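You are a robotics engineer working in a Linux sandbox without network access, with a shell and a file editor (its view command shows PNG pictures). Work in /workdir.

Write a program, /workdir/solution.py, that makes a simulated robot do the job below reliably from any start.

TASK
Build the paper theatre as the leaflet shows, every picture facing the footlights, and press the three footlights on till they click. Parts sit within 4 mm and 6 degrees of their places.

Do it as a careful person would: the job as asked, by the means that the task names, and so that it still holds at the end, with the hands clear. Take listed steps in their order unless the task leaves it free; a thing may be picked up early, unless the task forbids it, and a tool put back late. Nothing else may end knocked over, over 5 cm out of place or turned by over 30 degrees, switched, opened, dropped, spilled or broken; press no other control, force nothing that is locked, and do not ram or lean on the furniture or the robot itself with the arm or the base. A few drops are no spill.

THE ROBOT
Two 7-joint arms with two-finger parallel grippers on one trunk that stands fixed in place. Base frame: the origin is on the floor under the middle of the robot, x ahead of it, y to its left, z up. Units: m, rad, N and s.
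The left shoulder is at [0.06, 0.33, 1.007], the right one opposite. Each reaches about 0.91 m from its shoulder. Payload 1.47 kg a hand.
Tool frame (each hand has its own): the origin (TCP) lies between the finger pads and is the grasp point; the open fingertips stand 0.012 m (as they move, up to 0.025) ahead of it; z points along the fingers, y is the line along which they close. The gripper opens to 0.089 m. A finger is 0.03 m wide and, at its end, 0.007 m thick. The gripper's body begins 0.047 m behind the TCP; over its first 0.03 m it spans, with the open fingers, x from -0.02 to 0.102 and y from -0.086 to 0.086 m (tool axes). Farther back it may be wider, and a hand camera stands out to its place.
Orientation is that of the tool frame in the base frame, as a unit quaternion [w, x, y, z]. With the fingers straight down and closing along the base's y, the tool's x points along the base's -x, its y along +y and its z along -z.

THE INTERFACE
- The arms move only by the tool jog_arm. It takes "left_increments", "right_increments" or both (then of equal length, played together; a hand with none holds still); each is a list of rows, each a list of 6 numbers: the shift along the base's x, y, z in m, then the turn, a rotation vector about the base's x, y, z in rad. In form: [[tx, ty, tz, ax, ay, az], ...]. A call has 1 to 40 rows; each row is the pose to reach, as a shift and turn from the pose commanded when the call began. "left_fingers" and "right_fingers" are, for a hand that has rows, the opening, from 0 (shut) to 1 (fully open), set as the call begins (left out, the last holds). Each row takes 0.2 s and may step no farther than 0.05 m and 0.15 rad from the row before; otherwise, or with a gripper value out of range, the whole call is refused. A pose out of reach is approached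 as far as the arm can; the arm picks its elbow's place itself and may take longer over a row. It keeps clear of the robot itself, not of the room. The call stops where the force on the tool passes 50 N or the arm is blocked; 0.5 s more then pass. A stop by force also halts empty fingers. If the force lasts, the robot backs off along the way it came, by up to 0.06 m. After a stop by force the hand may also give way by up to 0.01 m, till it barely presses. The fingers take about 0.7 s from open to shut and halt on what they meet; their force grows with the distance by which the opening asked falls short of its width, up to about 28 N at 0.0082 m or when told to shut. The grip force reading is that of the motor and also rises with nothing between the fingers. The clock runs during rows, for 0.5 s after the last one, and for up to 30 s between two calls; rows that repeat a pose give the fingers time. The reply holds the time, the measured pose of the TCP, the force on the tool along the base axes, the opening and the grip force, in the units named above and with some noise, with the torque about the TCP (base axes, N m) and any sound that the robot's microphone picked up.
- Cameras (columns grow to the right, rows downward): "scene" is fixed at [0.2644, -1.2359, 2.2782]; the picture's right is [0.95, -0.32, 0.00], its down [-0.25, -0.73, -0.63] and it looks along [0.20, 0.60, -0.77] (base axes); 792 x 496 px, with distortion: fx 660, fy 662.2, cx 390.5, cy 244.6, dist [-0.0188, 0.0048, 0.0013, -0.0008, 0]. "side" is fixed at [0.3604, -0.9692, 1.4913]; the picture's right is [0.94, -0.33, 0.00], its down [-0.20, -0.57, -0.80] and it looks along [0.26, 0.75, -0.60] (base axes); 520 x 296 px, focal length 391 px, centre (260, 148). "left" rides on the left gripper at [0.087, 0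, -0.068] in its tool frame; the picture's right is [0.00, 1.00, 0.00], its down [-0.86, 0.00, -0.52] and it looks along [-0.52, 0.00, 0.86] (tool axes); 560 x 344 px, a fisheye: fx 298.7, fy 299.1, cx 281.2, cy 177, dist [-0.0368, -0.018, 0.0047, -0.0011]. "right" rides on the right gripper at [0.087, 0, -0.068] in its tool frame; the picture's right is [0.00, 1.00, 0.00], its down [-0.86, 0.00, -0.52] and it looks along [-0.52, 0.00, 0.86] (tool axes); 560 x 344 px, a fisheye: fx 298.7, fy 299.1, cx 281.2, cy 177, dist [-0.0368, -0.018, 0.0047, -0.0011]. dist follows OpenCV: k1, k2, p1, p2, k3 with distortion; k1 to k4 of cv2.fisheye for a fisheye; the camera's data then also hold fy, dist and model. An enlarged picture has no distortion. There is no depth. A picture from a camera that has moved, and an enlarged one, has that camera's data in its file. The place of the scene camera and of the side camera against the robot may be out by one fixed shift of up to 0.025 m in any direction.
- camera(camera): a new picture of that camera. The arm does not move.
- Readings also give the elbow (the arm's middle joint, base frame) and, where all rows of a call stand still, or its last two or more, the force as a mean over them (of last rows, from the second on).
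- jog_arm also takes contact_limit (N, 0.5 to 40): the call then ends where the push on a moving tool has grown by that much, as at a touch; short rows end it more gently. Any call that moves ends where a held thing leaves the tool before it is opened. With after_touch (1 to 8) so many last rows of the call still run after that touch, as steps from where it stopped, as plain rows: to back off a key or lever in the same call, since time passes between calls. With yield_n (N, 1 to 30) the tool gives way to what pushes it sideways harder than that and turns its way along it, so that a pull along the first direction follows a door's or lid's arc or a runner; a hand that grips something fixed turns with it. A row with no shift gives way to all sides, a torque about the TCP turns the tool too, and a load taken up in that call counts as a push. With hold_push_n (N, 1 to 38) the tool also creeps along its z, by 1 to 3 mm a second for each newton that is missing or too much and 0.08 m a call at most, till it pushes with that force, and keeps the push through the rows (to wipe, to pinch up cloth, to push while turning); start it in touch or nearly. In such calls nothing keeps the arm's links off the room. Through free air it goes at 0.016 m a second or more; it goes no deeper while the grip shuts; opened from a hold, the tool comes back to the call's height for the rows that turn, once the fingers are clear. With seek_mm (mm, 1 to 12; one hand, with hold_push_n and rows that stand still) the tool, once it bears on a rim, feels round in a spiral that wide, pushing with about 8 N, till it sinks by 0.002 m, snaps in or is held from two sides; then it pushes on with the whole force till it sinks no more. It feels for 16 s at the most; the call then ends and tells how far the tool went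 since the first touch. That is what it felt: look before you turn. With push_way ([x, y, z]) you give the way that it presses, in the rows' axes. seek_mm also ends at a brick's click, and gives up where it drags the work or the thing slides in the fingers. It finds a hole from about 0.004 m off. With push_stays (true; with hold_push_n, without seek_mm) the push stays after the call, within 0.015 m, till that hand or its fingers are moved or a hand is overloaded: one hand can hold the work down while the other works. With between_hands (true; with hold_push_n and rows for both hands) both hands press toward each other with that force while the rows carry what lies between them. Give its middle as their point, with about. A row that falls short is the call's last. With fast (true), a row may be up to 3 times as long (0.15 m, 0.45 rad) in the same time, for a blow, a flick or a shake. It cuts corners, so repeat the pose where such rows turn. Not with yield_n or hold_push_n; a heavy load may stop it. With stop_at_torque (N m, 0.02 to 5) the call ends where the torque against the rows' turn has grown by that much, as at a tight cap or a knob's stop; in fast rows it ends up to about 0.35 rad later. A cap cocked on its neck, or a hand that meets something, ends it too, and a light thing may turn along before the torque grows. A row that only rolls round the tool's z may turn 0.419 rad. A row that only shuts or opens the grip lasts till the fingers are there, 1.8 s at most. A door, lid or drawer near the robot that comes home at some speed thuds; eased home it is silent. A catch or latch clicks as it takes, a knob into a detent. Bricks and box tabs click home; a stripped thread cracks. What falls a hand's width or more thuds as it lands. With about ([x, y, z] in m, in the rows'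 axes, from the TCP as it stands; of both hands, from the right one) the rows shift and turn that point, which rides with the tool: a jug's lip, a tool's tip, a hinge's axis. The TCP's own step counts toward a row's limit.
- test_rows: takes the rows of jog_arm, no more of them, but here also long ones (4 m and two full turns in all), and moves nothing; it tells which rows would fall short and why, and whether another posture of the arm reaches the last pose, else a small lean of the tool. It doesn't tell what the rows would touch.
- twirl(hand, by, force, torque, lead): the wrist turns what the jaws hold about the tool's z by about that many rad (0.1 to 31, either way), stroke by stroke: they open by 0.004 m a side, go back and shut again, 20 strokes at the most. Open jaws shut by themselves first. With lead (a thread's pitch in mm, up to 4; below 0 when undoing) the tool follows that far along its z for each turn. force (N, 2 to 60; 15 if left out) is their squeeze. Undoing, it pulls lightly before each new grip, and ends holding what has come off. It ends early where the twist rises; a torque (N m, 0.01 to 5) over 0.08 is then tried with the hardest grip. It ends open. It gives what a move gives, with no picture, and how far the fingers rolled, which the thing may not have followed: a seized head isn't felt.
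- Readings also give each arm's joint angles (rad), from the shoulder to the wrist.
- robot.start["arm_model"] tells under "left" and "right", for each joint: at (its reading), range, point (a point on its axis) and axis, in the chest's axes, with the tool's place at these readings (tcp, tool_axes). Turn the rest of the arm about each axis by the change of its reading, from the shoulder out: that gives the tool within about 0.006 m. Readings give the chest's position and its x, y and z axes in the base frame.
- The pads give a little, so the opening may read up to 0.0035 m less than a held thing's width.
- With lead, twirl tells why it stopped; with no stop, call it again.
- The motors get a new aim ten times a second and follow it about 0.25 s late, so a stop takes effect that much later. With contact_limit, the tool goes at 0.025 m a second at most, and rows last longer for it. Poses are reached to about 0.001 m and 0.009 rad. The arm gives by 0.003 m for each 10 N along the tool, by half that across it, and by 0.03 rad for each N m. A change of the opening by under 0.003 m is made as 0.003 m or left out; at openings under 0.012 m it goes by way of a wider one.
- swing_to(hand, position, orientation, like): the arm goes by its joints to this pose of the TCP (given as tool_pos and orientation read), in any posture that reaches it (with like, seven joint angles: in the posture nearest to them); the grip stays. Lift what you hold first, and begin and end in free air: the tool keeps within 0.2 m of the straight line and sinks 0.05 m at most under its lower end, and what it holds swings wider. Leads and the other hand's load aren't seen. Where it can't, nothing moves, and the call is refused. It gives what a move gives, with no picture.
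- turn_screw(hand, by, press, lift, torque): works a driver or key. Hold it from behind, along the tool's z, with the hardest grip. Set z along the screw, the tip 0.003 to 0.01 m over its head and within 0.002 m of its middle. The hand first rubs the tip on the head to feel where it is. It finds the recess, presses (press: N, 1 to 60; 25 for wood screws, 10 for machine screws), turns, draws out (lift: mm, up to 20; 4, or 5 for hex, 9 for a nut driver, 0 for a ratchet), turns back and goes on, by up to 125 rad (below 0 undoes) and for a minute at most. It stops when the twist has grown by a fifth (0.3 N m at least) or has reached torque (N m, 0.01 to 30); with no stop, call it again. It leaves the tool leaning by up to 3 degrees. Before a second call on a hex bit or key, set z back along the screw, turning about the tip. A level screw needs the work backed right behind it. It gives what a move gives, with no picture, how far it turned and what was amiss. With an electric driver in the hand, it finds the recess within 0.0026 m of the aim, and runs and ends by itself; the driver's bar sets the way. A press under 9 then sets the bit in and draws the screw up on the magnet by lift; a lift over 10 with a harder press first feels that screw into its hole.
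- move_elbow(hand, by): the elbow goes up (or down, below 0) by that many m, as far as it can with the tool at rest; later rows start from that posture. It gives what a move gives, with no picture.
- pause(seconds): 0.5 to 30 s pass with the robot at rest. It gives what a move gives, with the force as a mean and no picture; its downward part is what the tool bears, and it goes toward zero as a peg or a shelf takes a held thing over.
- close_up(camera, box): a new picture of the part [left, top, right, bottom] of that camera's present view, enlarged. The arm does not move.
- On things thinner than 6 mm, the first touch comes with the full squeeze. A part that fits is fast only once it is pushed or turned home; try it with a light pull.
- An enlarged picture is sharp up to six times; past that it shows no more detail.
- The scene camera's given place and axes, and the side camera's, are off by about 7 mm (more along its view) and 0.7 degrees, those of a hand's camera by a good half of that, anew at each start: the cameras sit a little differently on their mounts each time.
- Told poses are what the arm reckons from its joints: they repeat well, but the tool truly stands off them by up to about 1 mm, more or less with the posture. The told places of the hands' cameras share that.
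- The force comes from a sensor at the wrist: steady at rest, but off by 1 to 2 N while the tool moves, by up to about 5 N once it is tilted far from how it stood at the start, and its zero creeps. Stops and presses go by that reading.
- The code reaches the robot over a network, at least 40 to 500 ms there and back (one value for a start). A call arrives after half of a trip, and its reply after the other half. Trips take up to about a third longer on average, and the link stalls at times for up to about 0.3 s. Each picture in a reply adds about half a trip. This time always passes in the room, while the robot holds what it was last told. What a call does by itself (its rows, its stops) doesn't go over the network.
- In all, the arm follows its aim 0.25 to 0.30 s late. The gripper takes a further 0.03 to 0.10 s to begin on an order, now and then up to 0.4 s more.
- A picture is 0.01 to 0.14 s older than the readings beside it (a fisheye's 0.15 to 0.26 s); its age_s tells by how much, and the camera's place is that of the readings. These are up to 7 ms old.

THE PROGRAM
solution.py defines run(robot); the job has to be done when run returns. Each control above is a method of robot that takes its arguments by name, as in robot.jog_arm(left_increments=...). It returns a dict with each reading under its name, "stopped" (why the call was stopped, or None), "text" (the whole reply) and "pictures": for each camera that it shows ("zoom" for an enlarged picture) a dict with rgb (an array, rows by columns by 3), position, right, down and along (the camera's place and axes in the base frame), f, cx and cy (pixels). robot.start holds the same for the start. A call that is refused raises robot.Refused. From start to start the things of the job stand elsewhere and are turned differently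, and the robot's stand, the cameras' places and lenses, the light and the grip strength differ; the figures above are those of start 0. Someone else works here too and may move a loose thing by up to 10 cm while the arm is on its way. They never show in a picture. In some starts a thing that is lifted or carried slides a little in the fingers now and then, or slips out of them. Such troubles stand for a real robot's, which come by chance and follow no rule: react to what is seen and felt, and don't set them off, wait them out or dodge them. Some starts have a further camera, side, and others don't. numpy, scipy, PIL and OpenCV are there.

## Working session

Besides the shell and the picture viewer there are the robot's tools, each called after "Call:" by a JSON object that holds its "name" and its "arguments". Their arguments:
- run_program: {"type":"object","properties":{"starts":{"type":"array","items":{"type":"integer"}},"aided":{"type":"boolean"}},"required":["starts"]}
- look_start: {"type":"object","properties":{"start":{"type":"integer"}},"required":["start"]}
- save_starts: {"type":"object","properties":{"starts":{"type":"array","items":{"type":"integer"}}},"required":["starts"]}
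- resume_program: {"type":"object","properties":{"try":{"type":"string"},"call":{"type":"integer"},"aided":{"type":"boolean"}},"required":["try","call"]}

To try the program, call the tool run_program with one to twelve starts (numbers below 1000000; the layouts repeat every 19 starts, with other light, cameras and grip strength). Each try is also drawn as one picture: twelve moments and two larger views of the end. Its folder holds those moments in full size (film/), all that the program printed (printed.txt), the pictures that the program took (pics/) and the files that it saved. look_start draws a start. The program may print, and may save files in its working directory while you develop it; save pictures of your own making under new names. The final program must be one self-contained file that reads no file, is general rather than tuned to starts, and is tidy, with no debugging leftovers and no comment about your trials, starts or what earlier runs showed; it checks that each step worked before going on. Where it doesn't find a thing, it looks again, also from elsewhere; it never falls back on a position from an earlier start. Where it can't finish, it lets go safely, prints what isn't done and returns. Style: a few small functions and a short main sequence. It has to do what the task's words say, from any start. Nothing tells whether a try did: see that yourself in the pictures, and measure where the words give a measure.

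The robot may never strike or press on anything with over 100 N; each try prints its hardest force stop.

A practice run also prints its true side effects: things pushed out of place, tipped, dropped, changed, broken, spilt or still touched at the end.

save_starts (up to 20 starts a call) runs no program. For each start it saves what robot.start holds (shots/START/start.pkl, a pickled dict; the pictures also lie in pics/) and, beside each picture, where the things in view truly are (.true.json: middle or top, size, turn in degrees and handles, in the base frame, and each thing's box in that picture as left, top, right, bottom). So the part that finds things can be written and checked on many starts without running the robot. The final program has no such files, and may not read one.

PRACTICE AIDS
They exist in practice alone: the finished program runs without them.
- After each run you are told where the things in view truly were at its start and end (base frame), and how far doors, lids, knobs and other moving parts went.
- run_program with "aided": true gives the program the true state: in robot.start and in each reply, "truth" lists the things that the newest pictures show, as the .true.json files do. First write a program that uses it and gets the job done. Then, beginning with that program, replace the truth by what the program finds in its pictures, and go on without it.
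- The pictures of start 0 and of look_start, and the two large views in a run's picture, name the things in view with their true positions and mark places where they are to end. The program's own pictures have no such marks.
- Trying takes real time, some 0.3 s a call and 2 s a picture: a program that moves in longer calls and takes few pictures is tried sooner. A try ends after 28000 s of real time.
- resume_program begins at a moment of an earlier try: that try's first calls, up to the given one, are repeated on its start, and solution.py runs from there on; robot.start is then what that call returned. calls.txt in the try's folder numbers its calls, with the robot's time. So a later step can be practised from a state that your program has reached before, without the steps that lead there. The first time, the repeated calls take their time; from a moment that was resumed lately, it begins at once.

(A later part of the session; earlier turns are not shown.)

```bash
cd /workdir && cat src/70_recover.py src/80_main.py src/90_debug.py
```

```text
    # parts that have slipped

    def ground(self, points):
        """The height of the board or of the table under each point."""
        heights = np.full(len(points), self.stage.place[2, 3] - 30.3)
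        for board in (self.stage, *self.racks.values()):
            over = (np.abs(apply(inv(board.place), points)[:, :2]) < board.size / 2).all(1)
            heights[over] = board.place[2, 3]
        return heights

    def others(self, part):
        return np.vstack([apply(other.place, other.points) for other in self.parts if other is not part])

    def obstacles(self, part):
        """Points of all that stands round a part and of the ground, in the part's frame."""
        points = apply(part.place, part.middle) + np.mgrid[-180:181:3, -180:181:3, :1].reshape(3, -1).T
        points[:, 2] = self.ground(points) - 1.5
        return apply(inv(part.place), np.vstack([points, self.others(part)]))

    def at_rest(self, part, place):
        """Pictures tell little of the slope of a part that lies about level. So it is tipped, on the
        ground that bears it, till its middle is lowest."""
        middle, points = apply(place, part.middle), apply(place, part.points)
        above = points[:, 2] - self.ground(points)
        x, y, _ = (points - middle)[above > -8].T
        lift, *turn = linprog((1, 0, 0), np.c_[0 * x - 1, -y, x], above[above > -8],
                              bounds=[(-9, 9), (-0.3, 0.3), (-0.3, 0.3)]).x
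        rested = pose(z=lift) @ turned(place, middle, np.degrees(turn))
        return rested if abs(place[2, 1]) > 0.92 and abs(lift) < 3 else place

    def possible(self, part, others, place):
        """Whether a part can lie at a place: borne by the ground or other parts, and in neither."""
        points = apply(place, part.points)
        above, beside = points[:, 2] - self.ground(points), others.query(points)[0]
        return (above < -4).mean() < 0.08 and (beside < 4).mean() < 0.5 and min(*above, *beside) < 8

    def stands_in_rack(self, card):
        """Whether a card stands in its slot of the rack; views from two sides have to agree on it."""
        hand, home, places = self.hands[card.hand], card.board.place @ card.home, []
        for heading, slant in ((35, 48), (5, 56)):
            hand.aim(apply(home, card.middle), 370, heading, slant, gap=89)
            hand.rest()
            view = hand.look(np.vstack([apply(home, card.points + (k, 0, k)) for k in (-20, 20)]))
            score, seen = locate(view, card.sprite, home, 14, 16, card.sprite.grid()[..., 2] > 4)
            log('NOTE stands', round(score, 2), r6(inv(home) @ seen))
            places.append(seen)
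            if score < 0.5 or max(apart(seen, places[0], card.middle)) > 4.5:
                return False
        card.lay(home if max(apart(seen, home, card.middle)) < 3.5 else seen)
        return True

    def survey(self, hand, near):
        views = []
        for heading, slant in SURVEY:
            with suppress(Trouble):
                hand.aim(near, 370, heading, slant, gap=89)
            hand.rest()
            views.append(hand.look(near + box((-130, 130), (-150, 150), (0, 30))))
        hand.park()
        return views

    def seek(self, part):
        """Find a lost card: near where it last was, else on or round its rack or the stage."""
        others, stage, found = self.others(part), self.stage.place, []
        seat = stage @ pose(*part.slot)
        last = seat if apart(part.place, seat)[0] < 20 else at_height(part.place, stage[2, 3])
        for place in (last, self.racks[part.hand].place, stage, stage @ pose(y=150)):
            near = place[:3, 3]
            search = Search(part, self.survey(self.hands[part.hand], near), others)
            found.append(search.around(near, partial(self.possible, part, KDTree(others))))
            log('NOTE seek', round(found[-1][0], 2), [v.view.id for v in search.views], np.round(r6(found[-1][1])))
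            if found[-1][0] > part.sure:
                break
        score, place = max(found, key=lambda each: each[0])
        if score < 0.7 * part.sure:
            raise Trouble(f"the {part.name} was not found")
        part.lay(self.at_rest(part, place))

    def draw_clear(self, card):
        """Draw a card that lies about level to the nearest place where it lies flat with room for the
        fingers all round, and find it again. False if it has that room, or cannot be given it."""
        hand, points, others = self.hands[card.hand], apply(card.place, card.points), self.others(card)
        foot = pose(*points[points[:, 2] < points[:, 2].min() + 6].mean(0), rz=-90)
        room = np.array([apply(pose(rz=turn), (25, 0, 0)) for turn in range(0, 360, 45)])
        nearest = KDTree(others[:, :2])

        def will_do(shift):
            way = np.vstack([points + shift * share for share in (0.3, 0.6)])
            tools = [hand.within_reach(place, from_above(hand.name)) for place in (foot, pose(*shift) @ foot)]
            return (self.ground(np.vstack(points + shift + room[:, None])).max() < foot[2, 3]
                    and self.ground(apply(card.place, card.middle) + shift + room / 2).min() > foot[2, 3] - 9
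                    and (self.ground(way) < way[:, 2] + 4).all()
                    and nearest.query((points + shift)[:, :2])[0].min() > 15
                    and all(overlap(tool, 0, others).max() < 0 for tool in tools))

        shifts = sorted(box(range(-60, 61, 6), range(-60, 61, 6), [0]), key=norm)
        shift = next(filter(will_do, shifts), shifts[0])
        if abs(card.place[2, 1]) < 0.85 or not shift.any():
            return False
        log('NOTE drag', shift)
        self.drag(hand, foot, shift, push=7)
        card.lay(pose(*shift) @ card.place)
        self.seek(card)
        return True

    def ways_to_take(self, hand, part):
        """The grips by which a hand can take a part from where it lies. Best are those from above,
        with the hand's camera not turned to its shoulder, and on edges not tried before. Where the
        arm is too short, a grip on the faces may lean a little."""
        place, others, grips = part.place, KDTree(self.others(part)), []
        for flaw, grip, width in all_grips(part):
            tool = place @ grip
            excess = max(0, hand.excess(tool))
            if tool[2, 2] < -0.3 and excess <= (55 if width < 5 else 0):
                tool = hand.within_reach(tool @ pose(z=FINGERTIP), pose(z=-FINGERTIP))
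                facing = tool[:3, 0] @ unit(hand.shoulder - tool[:3, 3])
                flaw += 30 * norm(tool[:2, 2]) + 60 * max(0, facing - 0.3) + excess
                if not part.is_solid(width):
                    flaw += 30 * sum(abs(grip[:3, 1] @ each[:3, 1]) > 0.98 for each in part.tried)
                grips.append((flaw, inv(place) @ tool, width))
        for grip, width in free_grips(grips, self.obstacles(part)):
            if others.query(np.linspace(hand.wrist(place @ grip), hand.shoulder))[0].min() > ARM_RADIUS:
                yield grip, width

    def take(self, hand, part):
        """Take a part from where it lies and lift it; False if this hand cannot get at it."""
        for grip, width in islice(self.ways_to_take(hand, part), 12):
            tool = part.place @ grip
            before = tool @ pose(z=-22)
            with suppress(Trouble):
                hand.swing(self.high(before, 90))
                if hand.reaches([self.high(before), before, tool]):
                    break
        else:
            hand.park()
            return False
        log('NOTE take', hand.name, np.round(r6(grip)), round(width), 'down', tool[2, 2].round(2))
        part.tried += (grip,)
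        hand.move([self.high(before, 25)], pose(), gap=width + ROOM)
        if not hand.move([before], pose(), contact_limit=6):
            raise Trouble(f"the hand met something on its way to the {part.name}")
        hand.move([tool @ pose(z=1 if part.is_solid(width) else 6)], pose(), step=1.5, contact_limit=3)
        hand.shut(part, part.place, width)
        hand.move([pose(z=22) @ hand.tool], pose(), step=5)
        hand.move([self.high(hand.tool, 40 + part.height)], pose(), step=25)
        return True

    def take_up(self, card):
        """Take a card up with either hand. It is given room first if it cannot be had otherwise."""
        own = self.hands[card.hand]
        if card.tried:
            self.draw_clear(card)
        for _ in range(2):
            if self.take(own, card) or self.take(self.other(own), card):
                return
            if not self.draw_clear(card):
                break
        raise Trouble(f"no hand can get at the {card.name}")

    def meet(self, giver, wanted):
        """Hold a part out in mid-air, turned to suit both arms, with the other hand before its grip."""
        taker = self.other(giver)
        turns = Rotation.random(3000, random_state=0).as_rotvec(degrees=True)
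        places, comfort = poses(np.c_[0 * turns, turns]), 0
        for hand, grip in ((giver, giver.grip), (taker, wanted)):
            axes = (places @ grip)[:, :3]
            comfort += axes[..., 2] @ (0.9, -1.6 * hand.side, -1) + axes[..., 0] @ (0.5, 0, 0.2)
        middle = self.stage.place[0, 3] + 30, 0, self.high(pose(), 180)[2, 3]
        for place in places[np.argsort(-comfort)[:60:6]]:
            place = pose(*middle - apply(place, wanted[:3, 3])) @ place
            with suppress(Trouble):
                giver.swing(place @ giver.grip)
                taker.swing(place @ wanted @ pose(z=-120))
                log('NOTE over', taker.name, np.round(r6(wanted)), 'z', giver.tool[:3, 2].round(1), taker.tool[:3, 2].round(1))
                return
        raise Trouble("the hands cannot meet")

    def see_turned(self, hand, card):
        """Correct the grip on a card that is held by its edges, and so may have turned in the fingers."""
        pivot = hand.grip @ pose(z=fingertip(hand.gap) - 1.5)
        search = Search(card, [hand.look()], hand_points(hand.tool, hand.gap))
        score, place = search.refine(hand.tool @ inv(hand.grip), 8, pivot, (1.5, 0.5, 0.5, 0.5, 2, 4))
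        log('NOTE pivot', search.views[0].view.id, round(score, 2), r6(inv(hand.tool @ inv(hand.grip) @ pivot) @ place @ pivot))
        if score > 0.25:
            hand.grip = inv(place) @ hand.tool

    def hand_over(self, card):
        giver, taker = card.holder, self.other(card.holder)
        if not card.is_solid(giver.gap):
            self.see_turned(giver, card)
        wanted, gap = next_grip(card)
        self.meet(giver, wanted)
        if not giver.holds():
            raise Trouble(f"the {card.name} is no longer in the fingers")
        place = giver.tool @ inv(giver.grip)
        taker.move([place @ wanted @ pose(z=-40)], pose(), gap=gap)
        taker.move([place @ wanted], pose(), step=4, contact_limit=5)
        log('NOTE met', r6(inv(place @ wanted) @ taker.tool)[:3], gap)
        taker.shut(card, place, card.width)
        giver.fingers(giver.gap + ROOM)
        giver.move([giver.tool @ pose(z=-110)], pose(), step=20)
        giver.park()

    def take_stock(self, part):
        """After a trouble, note where the part last was, and see where the boards are."""
        own, rack, holder = self.hands[part.hand], self.racks[part.hand], part.holder
        if holder is not None and not holder.holds():
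            part.lay(holder.tool @ inv(holder.grip))
            if holder.gap > 5:  # it may still hang loose between the fingers
                holder.move([pose(z=60) @ holder.tool], pose())
                holder.fingers(min(holder.gap + 45, 89))
        self.hands_up()
        if part.holder is None:
            self.find(own, rack, rack.place[:3, 3])
        free = self.other(own) if part.holder is own else own
        for _ in range(3):
            free.aim(self.stage.place[:3, 3], 350, 15, 35, gap=89)
            if self.still_there(free, self.stage, 11):
                return free.park()
        raise Trouble("the stage was not found")

    def retrieve(self, card):
        """Get a card, from wherever it is, into its own hand by its own grip."""
        own, seat = self.hands[card.hand], self.stage.place @ pose(*card.slot)
        if card.holder is None:
            if apart(card.place, seat)[0] < 20:
                self.watch(own)
                with suppress(Trouble):
                    return self.check_seated(card, own)
            if card.home is not None and self.stands_in_rack(card):
                return self.pick(card)
            self.seek(card)
            if max(apart(card.place, seat, card.middle)) < 3:
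                return self.seat(card, card.place)
            self.take_up(card)
        for _ in range(6):
            if card.well_held():
                own.swing(self.high(self.stage.place @ pose(-140 * own.side), 70) @ card.grip)
                return self.watch(self.other(own))
            self.hand_over(card)
        raise Trouble(f"the {card.name} could not be taken by its top")

    def yellow_spots(self, hand, near, others):
        """The yellowest spots on the ground round a point, apart from the other parts."""
        hand.aim(near, 370, 20, 10, gap=89)
        spots = near + np.mgrid[-130:130:2, -130:130:2, :1].reshape(3, -1).T
        spots[:, 2] = self.ground(spots)
        seen, shown = SoftView(hand.look(spots), others).at(spots.reshape(130, 130, 3) + (0, 0, 5))
        yellow = cv2.morphologyEx(np.maximum(seen[..., 1], 0.25), cv2.MORPH_TOPHAT, np.ones((11, 11)))
        yellow = cv2.GaussianBlur(shown * yellow ** 2, (0, 0), 3).ravel()
        yellow[KDTree(others).query(spots)[0] < 10] = 0
        while yellow.max() > 0.001:
            spot = spots[yellow.argmax()]
            yellow[norm(spots - spot, axis=1) < 25] = 0
            yield spot

    def seek_light(self, light):
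        """Find a footlight that stands near where it last was, or else near its pin."""
        hand = self.hands[light.hand]
        for place in (light.place, self.stage.place @ pose(*light.slot)):
            near = at_height(place, light.board.place[2, 3])[:3, 3]
            for spot in islice(self.yellow_spots(hand, near, self.others(light)), 4):
                hand.aim(spot, 370, 20, 0)
                hand.rest()
                seen = self.see_brass(light.sprite, pose(*spot, rz=yaw(self.stage.place)), 15)
                if seen is not None:
                    return light.lay(at_height(seen, self.ground([seen[:3, 3]])[0]))
        raise Trouble(f"the {light.name} was not found standing")

    def retrieve_light(self, light):
        """Get a footlight, from wherever it stands, into the hand by way of its place on the rack."""
        hand, home = self.hands[light.hand], light.board.place @ light.home
        if light.holder is None:
            self.seek_light(light)
            if apart(light.place, self.stage.place @ pose(*light.slot))[0] < 3:
                return self.seat(light, light.place)
            if apart(light.place, home)[0] > 10 and not self.take(hand, light):
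                raise Trouble(f"the hand cannot get at the {light.name}")
        if light.holder is hand:
            self.take_back(light, [self.high(home, 30)])
        self.pick_light(light)

    # the main sequence

    def hands_up(self):
        """Lift the hands clear. An empty one is parked, one that holds a part waits over its rack."""
        for hand in self.hands.values():
            if hand.tool[2, 3] < self.high(hand.tool, 100)[2, 3]:
                hand.move([self.high(hand.tool, 140)], pose(), step=25)
        for hand in sorted(self.hands.values(), key=Hand.holds):
            if hand.holds():
                hand.swing(self.high(self.racks[hand.name].place @ pose(y=-60), 170) @ from_above(hand.name))
            else:
                hand.park()

    def install(self, part):
        """Bring a part to its place. After a trouble, see how things stand and go on from there."""
        if isinstance(part, Card):
            pick, retrieve, put = self.pick, self.retrieve, self.put
        else:
            pick, retrieve, put = self.pick_light, self.retrieve_light, self.put_light
        for attempt in range(TRIES):
            try:
                if attempt:
                    self.take_stock(part)
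                    retrieve(part)
                else:
                    pick(part)
                if part.board is not self.stage:
                    put(part)
                return
            except (Trouble, self.robot.Refused) as trouble:
                print(f"Trouble with the {part.name}: {trouble}")
        raise Trouble(f"the {part.name} could not be put in")

    def let_go(self):
        """Set down on its rack whatever is still held, and take the hands clear."""
        self.hands_up()
        for hand in filter(Hand.holds, self.hands.values()):
            hand.move([at_height(hand.tool, self.stage.place[2, 3])], pose(), contact_limit=3)
            hand.fingers(hand.gap + ROOM)
            self.hands_up()


def build(job):
    for part in job.parts:
        if part.board is not job.stage:
            job.install(part)
    job.hands_up()
    if not job.straighten(next(part for part in job.parts if part.name == "crest")):
        raise Trouble("the pillars lean")


def run(robot):
    job = Job(robot)
    try:
        job.set_up()
        build(job)
        print("The theatre is built and its footlights are on.")
    except (Trouble, robot.Refused) as trouble:
        missing = ", ".join(part.name for part in job.parts if part.board is not job.stage)
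        print(f"Gave up: {trouble}. Not put in: {missing or 'none'}.")
    with suppress(Trouble, robot.Refused):
        job.let_go()




# ---- development hooks
import pickle as _pk, builtins as _b, time as _t, inspect as _in, traceback as _tb
_f = open('log.txt', 'w'); _n = [0]; _calls = [0]; _truth = [None]
def log(*a): _b.print(*a, file=_f, flush=True)
def print(*a): log('PRINT', *a); _b.print(*a)
def r6(m): return None if m is None else np.round(six(m), 2).tolist()
def _who(): return '/'.join(f.function for f in _in.stack(0)[2:8] if f.function not in ('move', 'play', '_play', 'run', '_run', '<listcomp>', '<lambda>', '<module>', 'main', '_run_code', '_run_module_as_main', 'build', 'attempt', 'install', '_install', 'set_up'))
_play0 = Hand.play
def _play(s, tools, gap=None, **o):
    ok = _play0(s, tools, gap, **o); r = s.reply; h = s.name
    e = np.r_[(s.tool - tools[-1])[:3, 3], six(s.tool @ inv(tools[-1]))[3:]]
    log(f"  #{_calls[0]} t{r['clock']} {h[0]} {_who()} n{len(tools)} at", np.round(s.tool[:3, 3], 1).tolist(), 'e', np.round(e, 1).tolist(), 'F', r[h + '_wrist_force'], 'gap', round(s.gap, 1), r[h + '_gripper_force'], 'q', np.round(r[h + '_joint angles'], 1).tolist(), (r['stopped'] or '')[:18])
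    text = ' | '.join(l for l in r['text'].split('\n') if l and 'as was asked' not in l and not l.startswith(('left_', 'right_', 'left joints', 'right joints', 'chest', 'clock', 'truth', 'stops so far')))
    if text: log('     TEXT', text[:400])
    return ok
Hand.play = _play
_look0 = Hand.look
def _look(s, points=None):
    v = _look0(s, points); _n[0] += 1; v.id = _n[0]
    p = dict(v.picture); p['rgb'] = cv2.imencode('.png', p['rgb'])[1]
    _pk.dump(dict(picture=p, camera=v.camera, hand=s.name, tool=s.tool, mount=s.mount, who=_who(), truth=_truth[0]), open(f'v{v.id}.pkl', 'wb'))
    log(f'  #{_calls[0]} view {v.id} {s.name[0]} {_who()}', v.rgb.shape[:2])
    return v
Hand.look = _look
_fit0 = fit
def fit(view, board, place, *a, **k):
    out = _fit0(view, board, place, *a, **k)
    log(f'   fit v{getattr(view, "id", 0)} {board.name}', 'from', r6(place), 'moved', None if out is None else r6(inv(place) @ out))
    return out
_match0 = match
def match(view, sprite, places, span, *a, **k):
    out = _match0(view, sprite, places, span, *a, **k)
    if 'sort' not in _who() and 'locate' not in _who(): log(f'   match v{getattr(view, "id", 0)} {_who()} {out[0]:.2f}', r6(out[1]), 'off', r6(inv(places[len(places) // 2]) @ out[1]))
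    return out
class _Spy:
    def __init__(s, r):
        s._r = r; s.start = r.start; s.Refused = r.Refused
        if 'FROM' in globals():
            s.start = {**_pk.load(open(f'/workdir/shots/{FROM}/start.pkl', 'rb')), **{k: v for k, v in r.start.items() if k != 'pictures'}}
    def __getattr__(s, n):
        def call(**k):
            try: r = getattr(s._r, n)(**k)
            except s.Refused as e: log('  REFUSED', n, _who(), str(e)[:200]); raise
            _calls[0] += 1; _truth[0] = r.get('truth') or _truth[0]
            if n == 'swing_to': log(f"  #{_calls[0]} swing {k['hand'][0]} {_who()} q", np.round(r[k['hand'] + '_joint angles'], 1).tolist(), r['stopped'] or '')
            return r
        return call
import copy as _cp
def checkpoint(s):
    boards = [s.stage, *s.racks.values(), s.beam]
    _pk.dump(dict(clear=s.clear, boards=[(b.place, b.holes) for b in boards], mounts={k: h.mount for k, h in s.hands.items()}, spots=[(boards.index(p.board), p.spot, getattr(p, 'tilt', None)) for p in s.parts]), open(f'ck{_calls[0]}.pkl', 'wb'))
_install0 = Job.install
def _install(s, part):
    log('=====', part.name, _calls[0]); checkpoint(s)
    return _install0(s, part)
Job.install = _install
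def restore(robot, path):
    job = Job(robot); d = _pk.load(open('/workdir/runs/' + path + '.pkl', 'rb')); _calls[0] = int(path.split('ck')[-1])
    boards = [job.stage, *job.racks.values(), job.beam]
    if 'first' in d:
        import glob; d0 = _pk.load(open(min(glob.glob('/workdir/runs/' + path.split('/')[0] + '/ck*.pkl'), key=lambda f: int(f.split('ck')[-1][:-4])), 'rb'))
        job.clear = d['job']['clear']; job.stage.__dict__.update(d['stage'])
        for k in job.hands: job.hands[k].__dict__.update(d['hands'][k]); job.racks[k].__dict__.update(d['racks'][k])
        for p in job.parts:
            if p.name not in d['parts']: p.board, p.spot = job.stage, pose(*p.slot)
            elif type(p) in (Card, Backdrop): p.spot = pose(*d0['parts'][p.name]['source'])
        return job
    job.clear = d['clear']
    for b, (b.place, b.holes) in zip(boards, d['boards']): pass
    for k, h in job.hands.items(): h.mount = d['mounts'][k]
    for p, (k, p.spot, _) in zip(job.parts, d['spots']): p.board = boards[k]
    import glob; d0 = _pk.load(open(min(glob.glob('/workdir/runs/' + path.split('/')[0] + '/ck*.pkl'), key=lambda f: int(f.split('ck')[-1][:-4])), 'rb'))
    for p, (k, spot, _) in zip(job.parts, d0['spots']):
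        if type(p) in (Card, Backdrop): p.home = spot
    return job
_run = run
def run(robot):
    t = _t.time()
    try: _run(_Spy(robot))
    except Exception: log(_tb.format_exc()); print(_tb.format_exc().split('\n')[-2])
    log('real', round(_t.time() - t), 'cpu', round(_t.process_time()))
```

```bash
cd /workdir && python3 tab.py 62
```

```text
--- 103 (L8)
  right oak 168: H 0.39 -0.0,0.0,-0.5 r-0.6
  left pillar 313: H 0.89 0.5,0.0,-17.5 r-0.0
  beam 354: own None H 0.55 0.5,0.0,0.0 r0.0 PORTAL -0.2,0.3 r-0.0
  crest 381: PORTAL -0.1,0.3 r-0.0 PORTAL -0.1,0.4 r-0.1
  right footlight 450: ! T:the fingers missed the right footlight ! take right [ 0 -10 30 -96 -96 -47] 15 down -0.62 PORTAL -0.1,0.4 r-0.0 ! The theatre is built and its footlights are on. real 1062 cpu 31
--- 213 (L4)
  backdrop 79: H 0.81 -1.0,0.0,-13.0 r0.6
  right oak 184: H 0.67 -3.0,0.0,-4.0 r0.6
  beam 366: PORTAL 0.4,0.5 r0.2
  crest 395: PORTAL 0.1,0.6 r0.2 <stopped in row 5 (left hand): the held thing left the tool; the commanded pose is now the measured one> ! T:stopped in row 5 (left hand): the held thing left the tool; the commanded pose is now the measured one ! stands 0.79 [-0.5, 0.0, -0.49, 0.0, 0.8, 0.0] ! stands 0.8 [0.0, 0.0, -0.5, 0.0, 0.8, 0.0] PORTAL 0.0,0.5 r0.2 PORTAL -0.3,0.7 r0.1
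  right footlight 493: PORTAL -0.3,0.3 r-0.1 ! The theatre is built and its footlights are on. real 939 cpu 34
--- 225 (L16)
  toadstool 286: <stopped in row 5 (right hand): the held thing left the tool; the commanded pose is now the measured one> ! T:stopped in row 5 (right hand): the held thing left the tool; the commanded pose is now the measured one ! stands 0.75 [0.5, 0.0, -0.5, -0.0, -0.8, -0.0] ! stands 0.77 [-0.0, 0.0, -0.99, -0.0, -0.8, -0.0]
  right pillar 371: H 0.84 -3.0,0.0,-12.0 r1.2
  beam 391: H 0.43 1.5,0.0,0.0 r0.6 PORTAL -0.2,0.2 r0.1
  crest 418: PORTAL -0.2,0.2 r0.1 PORTAL -0.2,0.4 r0.3
  right footlight 488: PORTAL -0.2,0.1 r0.0 ! The theatre is built and its footlights are on. real 1000 cpu 32
--- 229 (L1)
  backdrop 117: H 0.81 0.5,0.0,-5.5 r-0.0
  right oak 222: <stopped in row 5 (left hand): the held thing left the tool; the commanded pose is now the measured one> ! T:stopped in row 5 (left hand): the held thing left the tool; the commanded pose is now the measured one ! stands 0.14 [-4.02, 0.0, -15.43, 0.0, 19.2, -0.0] ! seek 0.83 [56, 57, 58, 59, 60, 61] [741 38 769 -44 120 -96] ! take left [ 3 -25 53 -35 35 85] 22 down -0.86 <heard: thud | stopped in row 13 (left hand): the held thing left the tool; the commanded pose is now the > ! T:stopped in row 13 (left hand): the held thing left the tool; the commanded pose is now the measured one ! stands 0.15 [-7.35, 0.0, -14.45, -0.0, 18.4, 0.0] ! seek 0.72 [66, 67, 68, 69, 70, 71] [742 43 770 103 19 26] ! take left [ 9 25 45 45 24 -79] 15 down -0.87 ! pivot 72 0.0 [-1.46, 0.21, 0.02, -0.07, 1.69, 2.21] ! over right [ 38 -0 94 -110 -0 143] z [ 0.3 -0.4 -0.8] [ 0.4 0.7 -0.6] ! met [-0.05, 0.3, -0.32] 38.999999999999964 ! over left [-16 0 116 168 -0 65] z [ 0.2 0.9 -0.3] [ 0.1 -1 -0.2] ! met [0.13, 0.45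, -0.27] 39 H 0.54 2.8,0.0,4.7 r-4.2
  hare 472: <stopped in row 5 (left hand): the held thing left the tool; the commanded pose is now the measured one> ! T:stopped in row 5 (left hand): the held thing left the tool; the commanded pose is now the measured one ! stands 0.31 [3.5, 0.0, -6.5, 0.0, 0.0, -0.0] ! seek 0.72 [101, 102, 103, 104, 105, 106] [579 227 761 66 -69 -66] ! take left [ -0 17 13 -0 127 -127] 54 down -1.0 ! pivot 107 0.56 [0.75, 1.97, -0.34, -0.57, 0.81, 1.68] ! over right [ 30 0 3 0 -45 0] z [ 0.6 -0.7 -0.4] [ 0.6 0.7 -0.3] ! met [-0.29, 0.27, 0.23] 39.0 ! over left [-10 0 49 177 -0 34] z [-0.1 1 -0.2] [-0.1 -1 -0.1] ! met [0.44, 0.31, -0.35] 39
  beam 602: <stopped in row 5 (right hand): the held thing left the tool; the commanded pose is now the measured one> ! T:stopped in row 5 (right hand): the held thing left the tool; the commanded pose is now the measured one ! seek 0.12 [125, 126, 127, 128, 129, 130] [ 673 -367 768 -75 65 -61] ! seek 0.26 [131, 132, 133, 134, 135, 136] [ 677 -389 767 -73 62 -63] ! seek 0.03 [137, 138, 139, 140, 141, 142] [ 667 -169 834 -60 68 -65] ! seek 0.02 [143, 144, 145, 146, 147, 148] [ 682 -199 837 -74 75 -48] ! take right [ -2 -21 10 -90 -0 0] 20 down -1.0 ! over left [-34 0 -8 0 0 180] z [ 0.4 0.6 -0.7] [ 0.4 -0.8 -0.4] ! met [-0.13, -0.59, 0.13] 52.0 ! over right [ 0 0 30 0 180 0] z [-0 -1 0.1] [ 0 1 -0.1] ! met [0.73, 0.03, 0.12] 52 H 0.41 10.5,0.0,1.0 r0.0 i10 i10 i10 i10 i10 i9 i9 i10 i10 i10 i10 i10 i10 ! T:the beam does not go in ! over left [34 0 -8 0 0 0] z [-0 1 0] [ 0 -1 -0] ! met [0.27, -0.63, 0.38] 52.0 ! over right [ 0 0 30 0 180 0] z [ 0 -1 -0] [-0 1 0] ! met [-0.5, 0.39, 0.01] 52 H 0.44 1.0,0.0,0.5 r0.0 i10 i10 i10 i10 i10 i10 i10 i10 i10 i10 i10 i10 i10 i10 H 0.44 1.0,0.0,0.5 r0.0 i10 i10 i10 i10 i10 i10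 i10 i10 i10 i10 i10 i10 i10 i10 ! T:the beam does not go in H 0.45 1.5,-0.0,0.5 r0.0 i10 i10 i10 i10 i10 i10 i10 i10 i10 i10 i10 i10 i10 i10 H 0.45 1.0,0.0,0.5 r-0.0 i10 i10 i10 i10 i10 i10 i10 i10 i10 i10 i10 i10 i10 i10 ! T:the beam does not go in H 0.39 1.0,0.0,0.5 r0.0 i10 i10 i10 i10 i10 i10 i10 i10 i10 i10 i9 i9 i9 i9 H 0.45 1.0,0.0,0.5 r0.0 i10 i9 i10 i10 i10 i10 i10 i10 i10 i10 i9 i9 i10 i10 ! T:the beam does not go in H 0.43 1.0,0.0,1.0 r0.0 i10 i10 i10 i10 i10 i10 i10 i10 i10 i10 i10 i10 i10 i10 H 0.43 1.0,-0.0,0.5 r0.0 i10 i10 i9 i10 i9 i9 i9 i9 i9 i9 i10 i9 i9 i10 ! T:the beam does not go in ! Gave up: the beam could not be put in Not put in: beam, crest, left footlight, middle footlight, right footlig real 2321 cpu 528
--- 231 (L3)
  deer 159: H 0.74 -2.7,-0.0,-3.9 r3.6
  fox 221: i8
  left fern 242: i6 i9 i9 i0
  right pillar 353: H 0.84 -2.0,0.0,-15.0 r0.0
  beam 374: H 0.52 0.5,-0.0,1.5 r0.0 PORTAL -0.5,-0.1 r0.1
  crest 406: PORTAL -0.1,-0.0 r0.1 PORTAL -0.3,-0.1 r0.0
  middle footlight 457: P[-0.11,-1.53,-1.43]False ! pull <stopped in row 20 (right hand): the held thing left the tool; the commanded pose is now the measured one> ! T:stopped in row 20 (right hand): the held thing left the tool; the commanded pose is now the measured one ! take right [ 0 -10 30 -96 -96 -47] 15 down -0.62 ! T:the fingers missed the middle footlight ! take right [ 0 -10 30 -96 -96 -47] 15 down -0.62
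  right footlight 544: P[0.23,-1.66,-0.85]False ! pull ! T:the right footlight did not go on its pin PORTAL 0.1,-0.1 r0.2 ! The theatre is built and its footlights are on. real 1120 cpu 36
--- 245 (L17)
  right oak 169: H 0.44 0.5,-0.0,-0.5 r-0.6
  beam 352: PORTAL 0.5,0.8 r-0.2
  crest 380: PORTAL 0.2,1.0 r-0.1 PORTAL 0.2,0.9 r0.1
  right footlight 450: PORTAL 0.1,0.3 r-0.2 ! The theatre is built and its footlights are on. real 840 cpu 29
--- 247 (L0)
  right oak 214: H 0.51 -0.5,0.0,0.0 r-0.0
  beam 398: PORTAL -0.1,0.5 r-0.2
  crest 425: PORTAL -0.5,0.8 r-0.2 PORTAL -0.6,0.7 r-0.1
  right footlight 490: PORTAL -0.7,-3.6 r-0.1 ! straighten [-0.65, -3.57, 0.0, 0.0, 0.0, -0.06] PORTAL -0.3,4.5 r-0.1 ! straighten [-0.27, 4.51, 0.0, 0.0, 0.0, -0.15] PORTAL -0.3,3.8 r-0.1 ! straighten [-0.29, 3.82, 0.0, 0.0, 0.0, -0.12] PORTAL -0.1,4.2 r-0.1 ! straighten [-0.06, 4.24, 0.0, 0.0, 0.0, -0.11] ! Gave up: the pillars lean Not put in: none. real 1142 cpu 35
--- 258 (L11)
  right oak 168: H 0.51 -0.0,0.0,-0.5 r-0.6
  fox 208: i10 i10 i10 i-0
  beam 355: ! T:the fingers missed the beam ! seek 0.56 [83, 84, 85, 86, 87, 88] [ 722 -341 758 0 -0 -93] ! take right [ -0 0 30 -0 180 -0] 16 down -1.0 own None H 0.41 -0.5,0.0,0.5 r0.0 PORTAL 0.0,-0.1 r-0.1 S 0.54 0.0,-0.0,0.5 r0.0
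  crest 421: PORTAL -0.3,-0.1 r-0.1 PORTAL -0.2,-0.0 r-0.1
  right footlight 486: PORTAL -0.3,-0.0 r-0.1 ! The theatre is built and its footlights are on. real 1119 cpu 129
--- 262 (L15)
  right oak 176: H 0.36 0.0,0.0,0.0 r0.0
  hare 299: i11 i10 i2
  beam 367: own None PORTAL -0.1,0.8 r-0.0
  crest 394: PORTAL -0.4,0.8 r0.0 PORTAL -0.8,0.4 r0.0
  right footlight 465: PORTAL -0.6,0.3 r0.0 ! The theatre is built and its footlights are on. real 968 cpu 29
--- 265 (L18)
  right oak 179: H 0.52 -0.5,-0.0,-0.5 r0.0
  hare 301: H 0.83 -0.5,0.0,-13.5 r0.6
  beam 361: H 0.55 3.5,-0.0,0.0 r-0.0 PORTAL 0.2,-4.0 r0.3 ! straighten [0.21, -3.96, 0.0, 0.0, 0.0, 0.32] PORTAL 0.0,-2.6 r-0.2 ! straighten [0.01, -2.59, 0.0, 0.0, 0.0, -0.18] PORTAL 0.5,0.9 r-0.0
  crest 412: PORTAL -0.5,0.8 r-0.0 PORTAL -0.8,0.1 r-0.0
  left footlight 439: P[-0.03,-1.38,-1.11]False ! pull ! T:the left footlight did not go on its pin
  right footlight 526: P[-0.08,-1.75,-2.21]False ! pull ! T:the right footlight did not go on its pin P[0.35,-0.82,-3.44]False ! pull PORTAL -0.8,-6.9 r-0.0 ! straighten [-0.8, -6.87, 0.0, 0.0, 0.0, -0.02] PORTAL -0.7,-0.4 r0.1 ! The theatre is built and its footlights are on. real 1137 cpu 33
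--- 270 (L4)
  right oak 175: H 0.65 -2.5,-0.0,-5.0 r0.6
  beam 360: H 0.61 1.5,0.0,-4.5 r-0.0 PORTAL 0.4,0.1 r0.1
  crest 387: PORTAL 0.3,0.3 r0.1 PORTAL 1.0,0.2 r-0.0
  right footlight 453: PORTAL 1.0,0.3 r0.1 ! The theatre is built and its footlights are on. real 901 cpu 29
--- 278 (L12)
  right pine 159: <heard: thud | stopped in row 5 (right hand): the held thing left the tool; the commanded pose is now the > ! T:stopped in row 5 (right hand): the held thing left the tool; the commanded pose is now the measured one ! stands 0.58 [3.5, 0.0, 11.99, -0.0, 0.8, -0.0] ! stands 0.57 [8.0, 0.0, 2.0, 0.0, 0.0, 0.0] ! seek 0.56 [45, 46, 47, 48, 49, 50] [ 714 -358 778 63 -61 -79] ! seek 0.56 [51, 52, 53, 54, 55, 56] [ 714 -358 778 63 -61 -79] ! take right [ -0 18 46 86 86 -57] 40 down -0.98 ! pivot 57 0.24 [4.63, 0.25, 1.85, 0.46, 3.21, -1.0] ! over left [ -9 0 -25 -23 -0 178] z [ 0.4 0.8 -0.4] [ 0.2 -0.8 -0.6] ! met [-0.15, -0.04, 0.05] 39.00000000000001 ! over right [ -6 0 114 0 165 0] z [-0 -1 0.1] [ 0 1 -0.1] ! met [-0.05, 0.16, -0.42] 39 H 0.86 -1.5,-0.0,-5.0 r0.6
  right oak 291: H 0.79 -3.0,-0.0,-8.0 r0.6
  right fern 372: i7 i8 i9 i-0
  hare 419: H 0.79 -0.5,0.0,-3.5 r0.6
  beam 479: H 0.51 1.5,-0.0,-0.5 r0.0 PORTAL 0.5,1.1 r-0.0
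  crest 506: PORTAL 0.6,0.9 r-0.0 PORTAL 0.5,0.7 r-0.3
  right footlight 572: PORTAL 0.5,0.2 r0.1 ! The theatre is built and its footlights are on. real 1200 cpu 110
```

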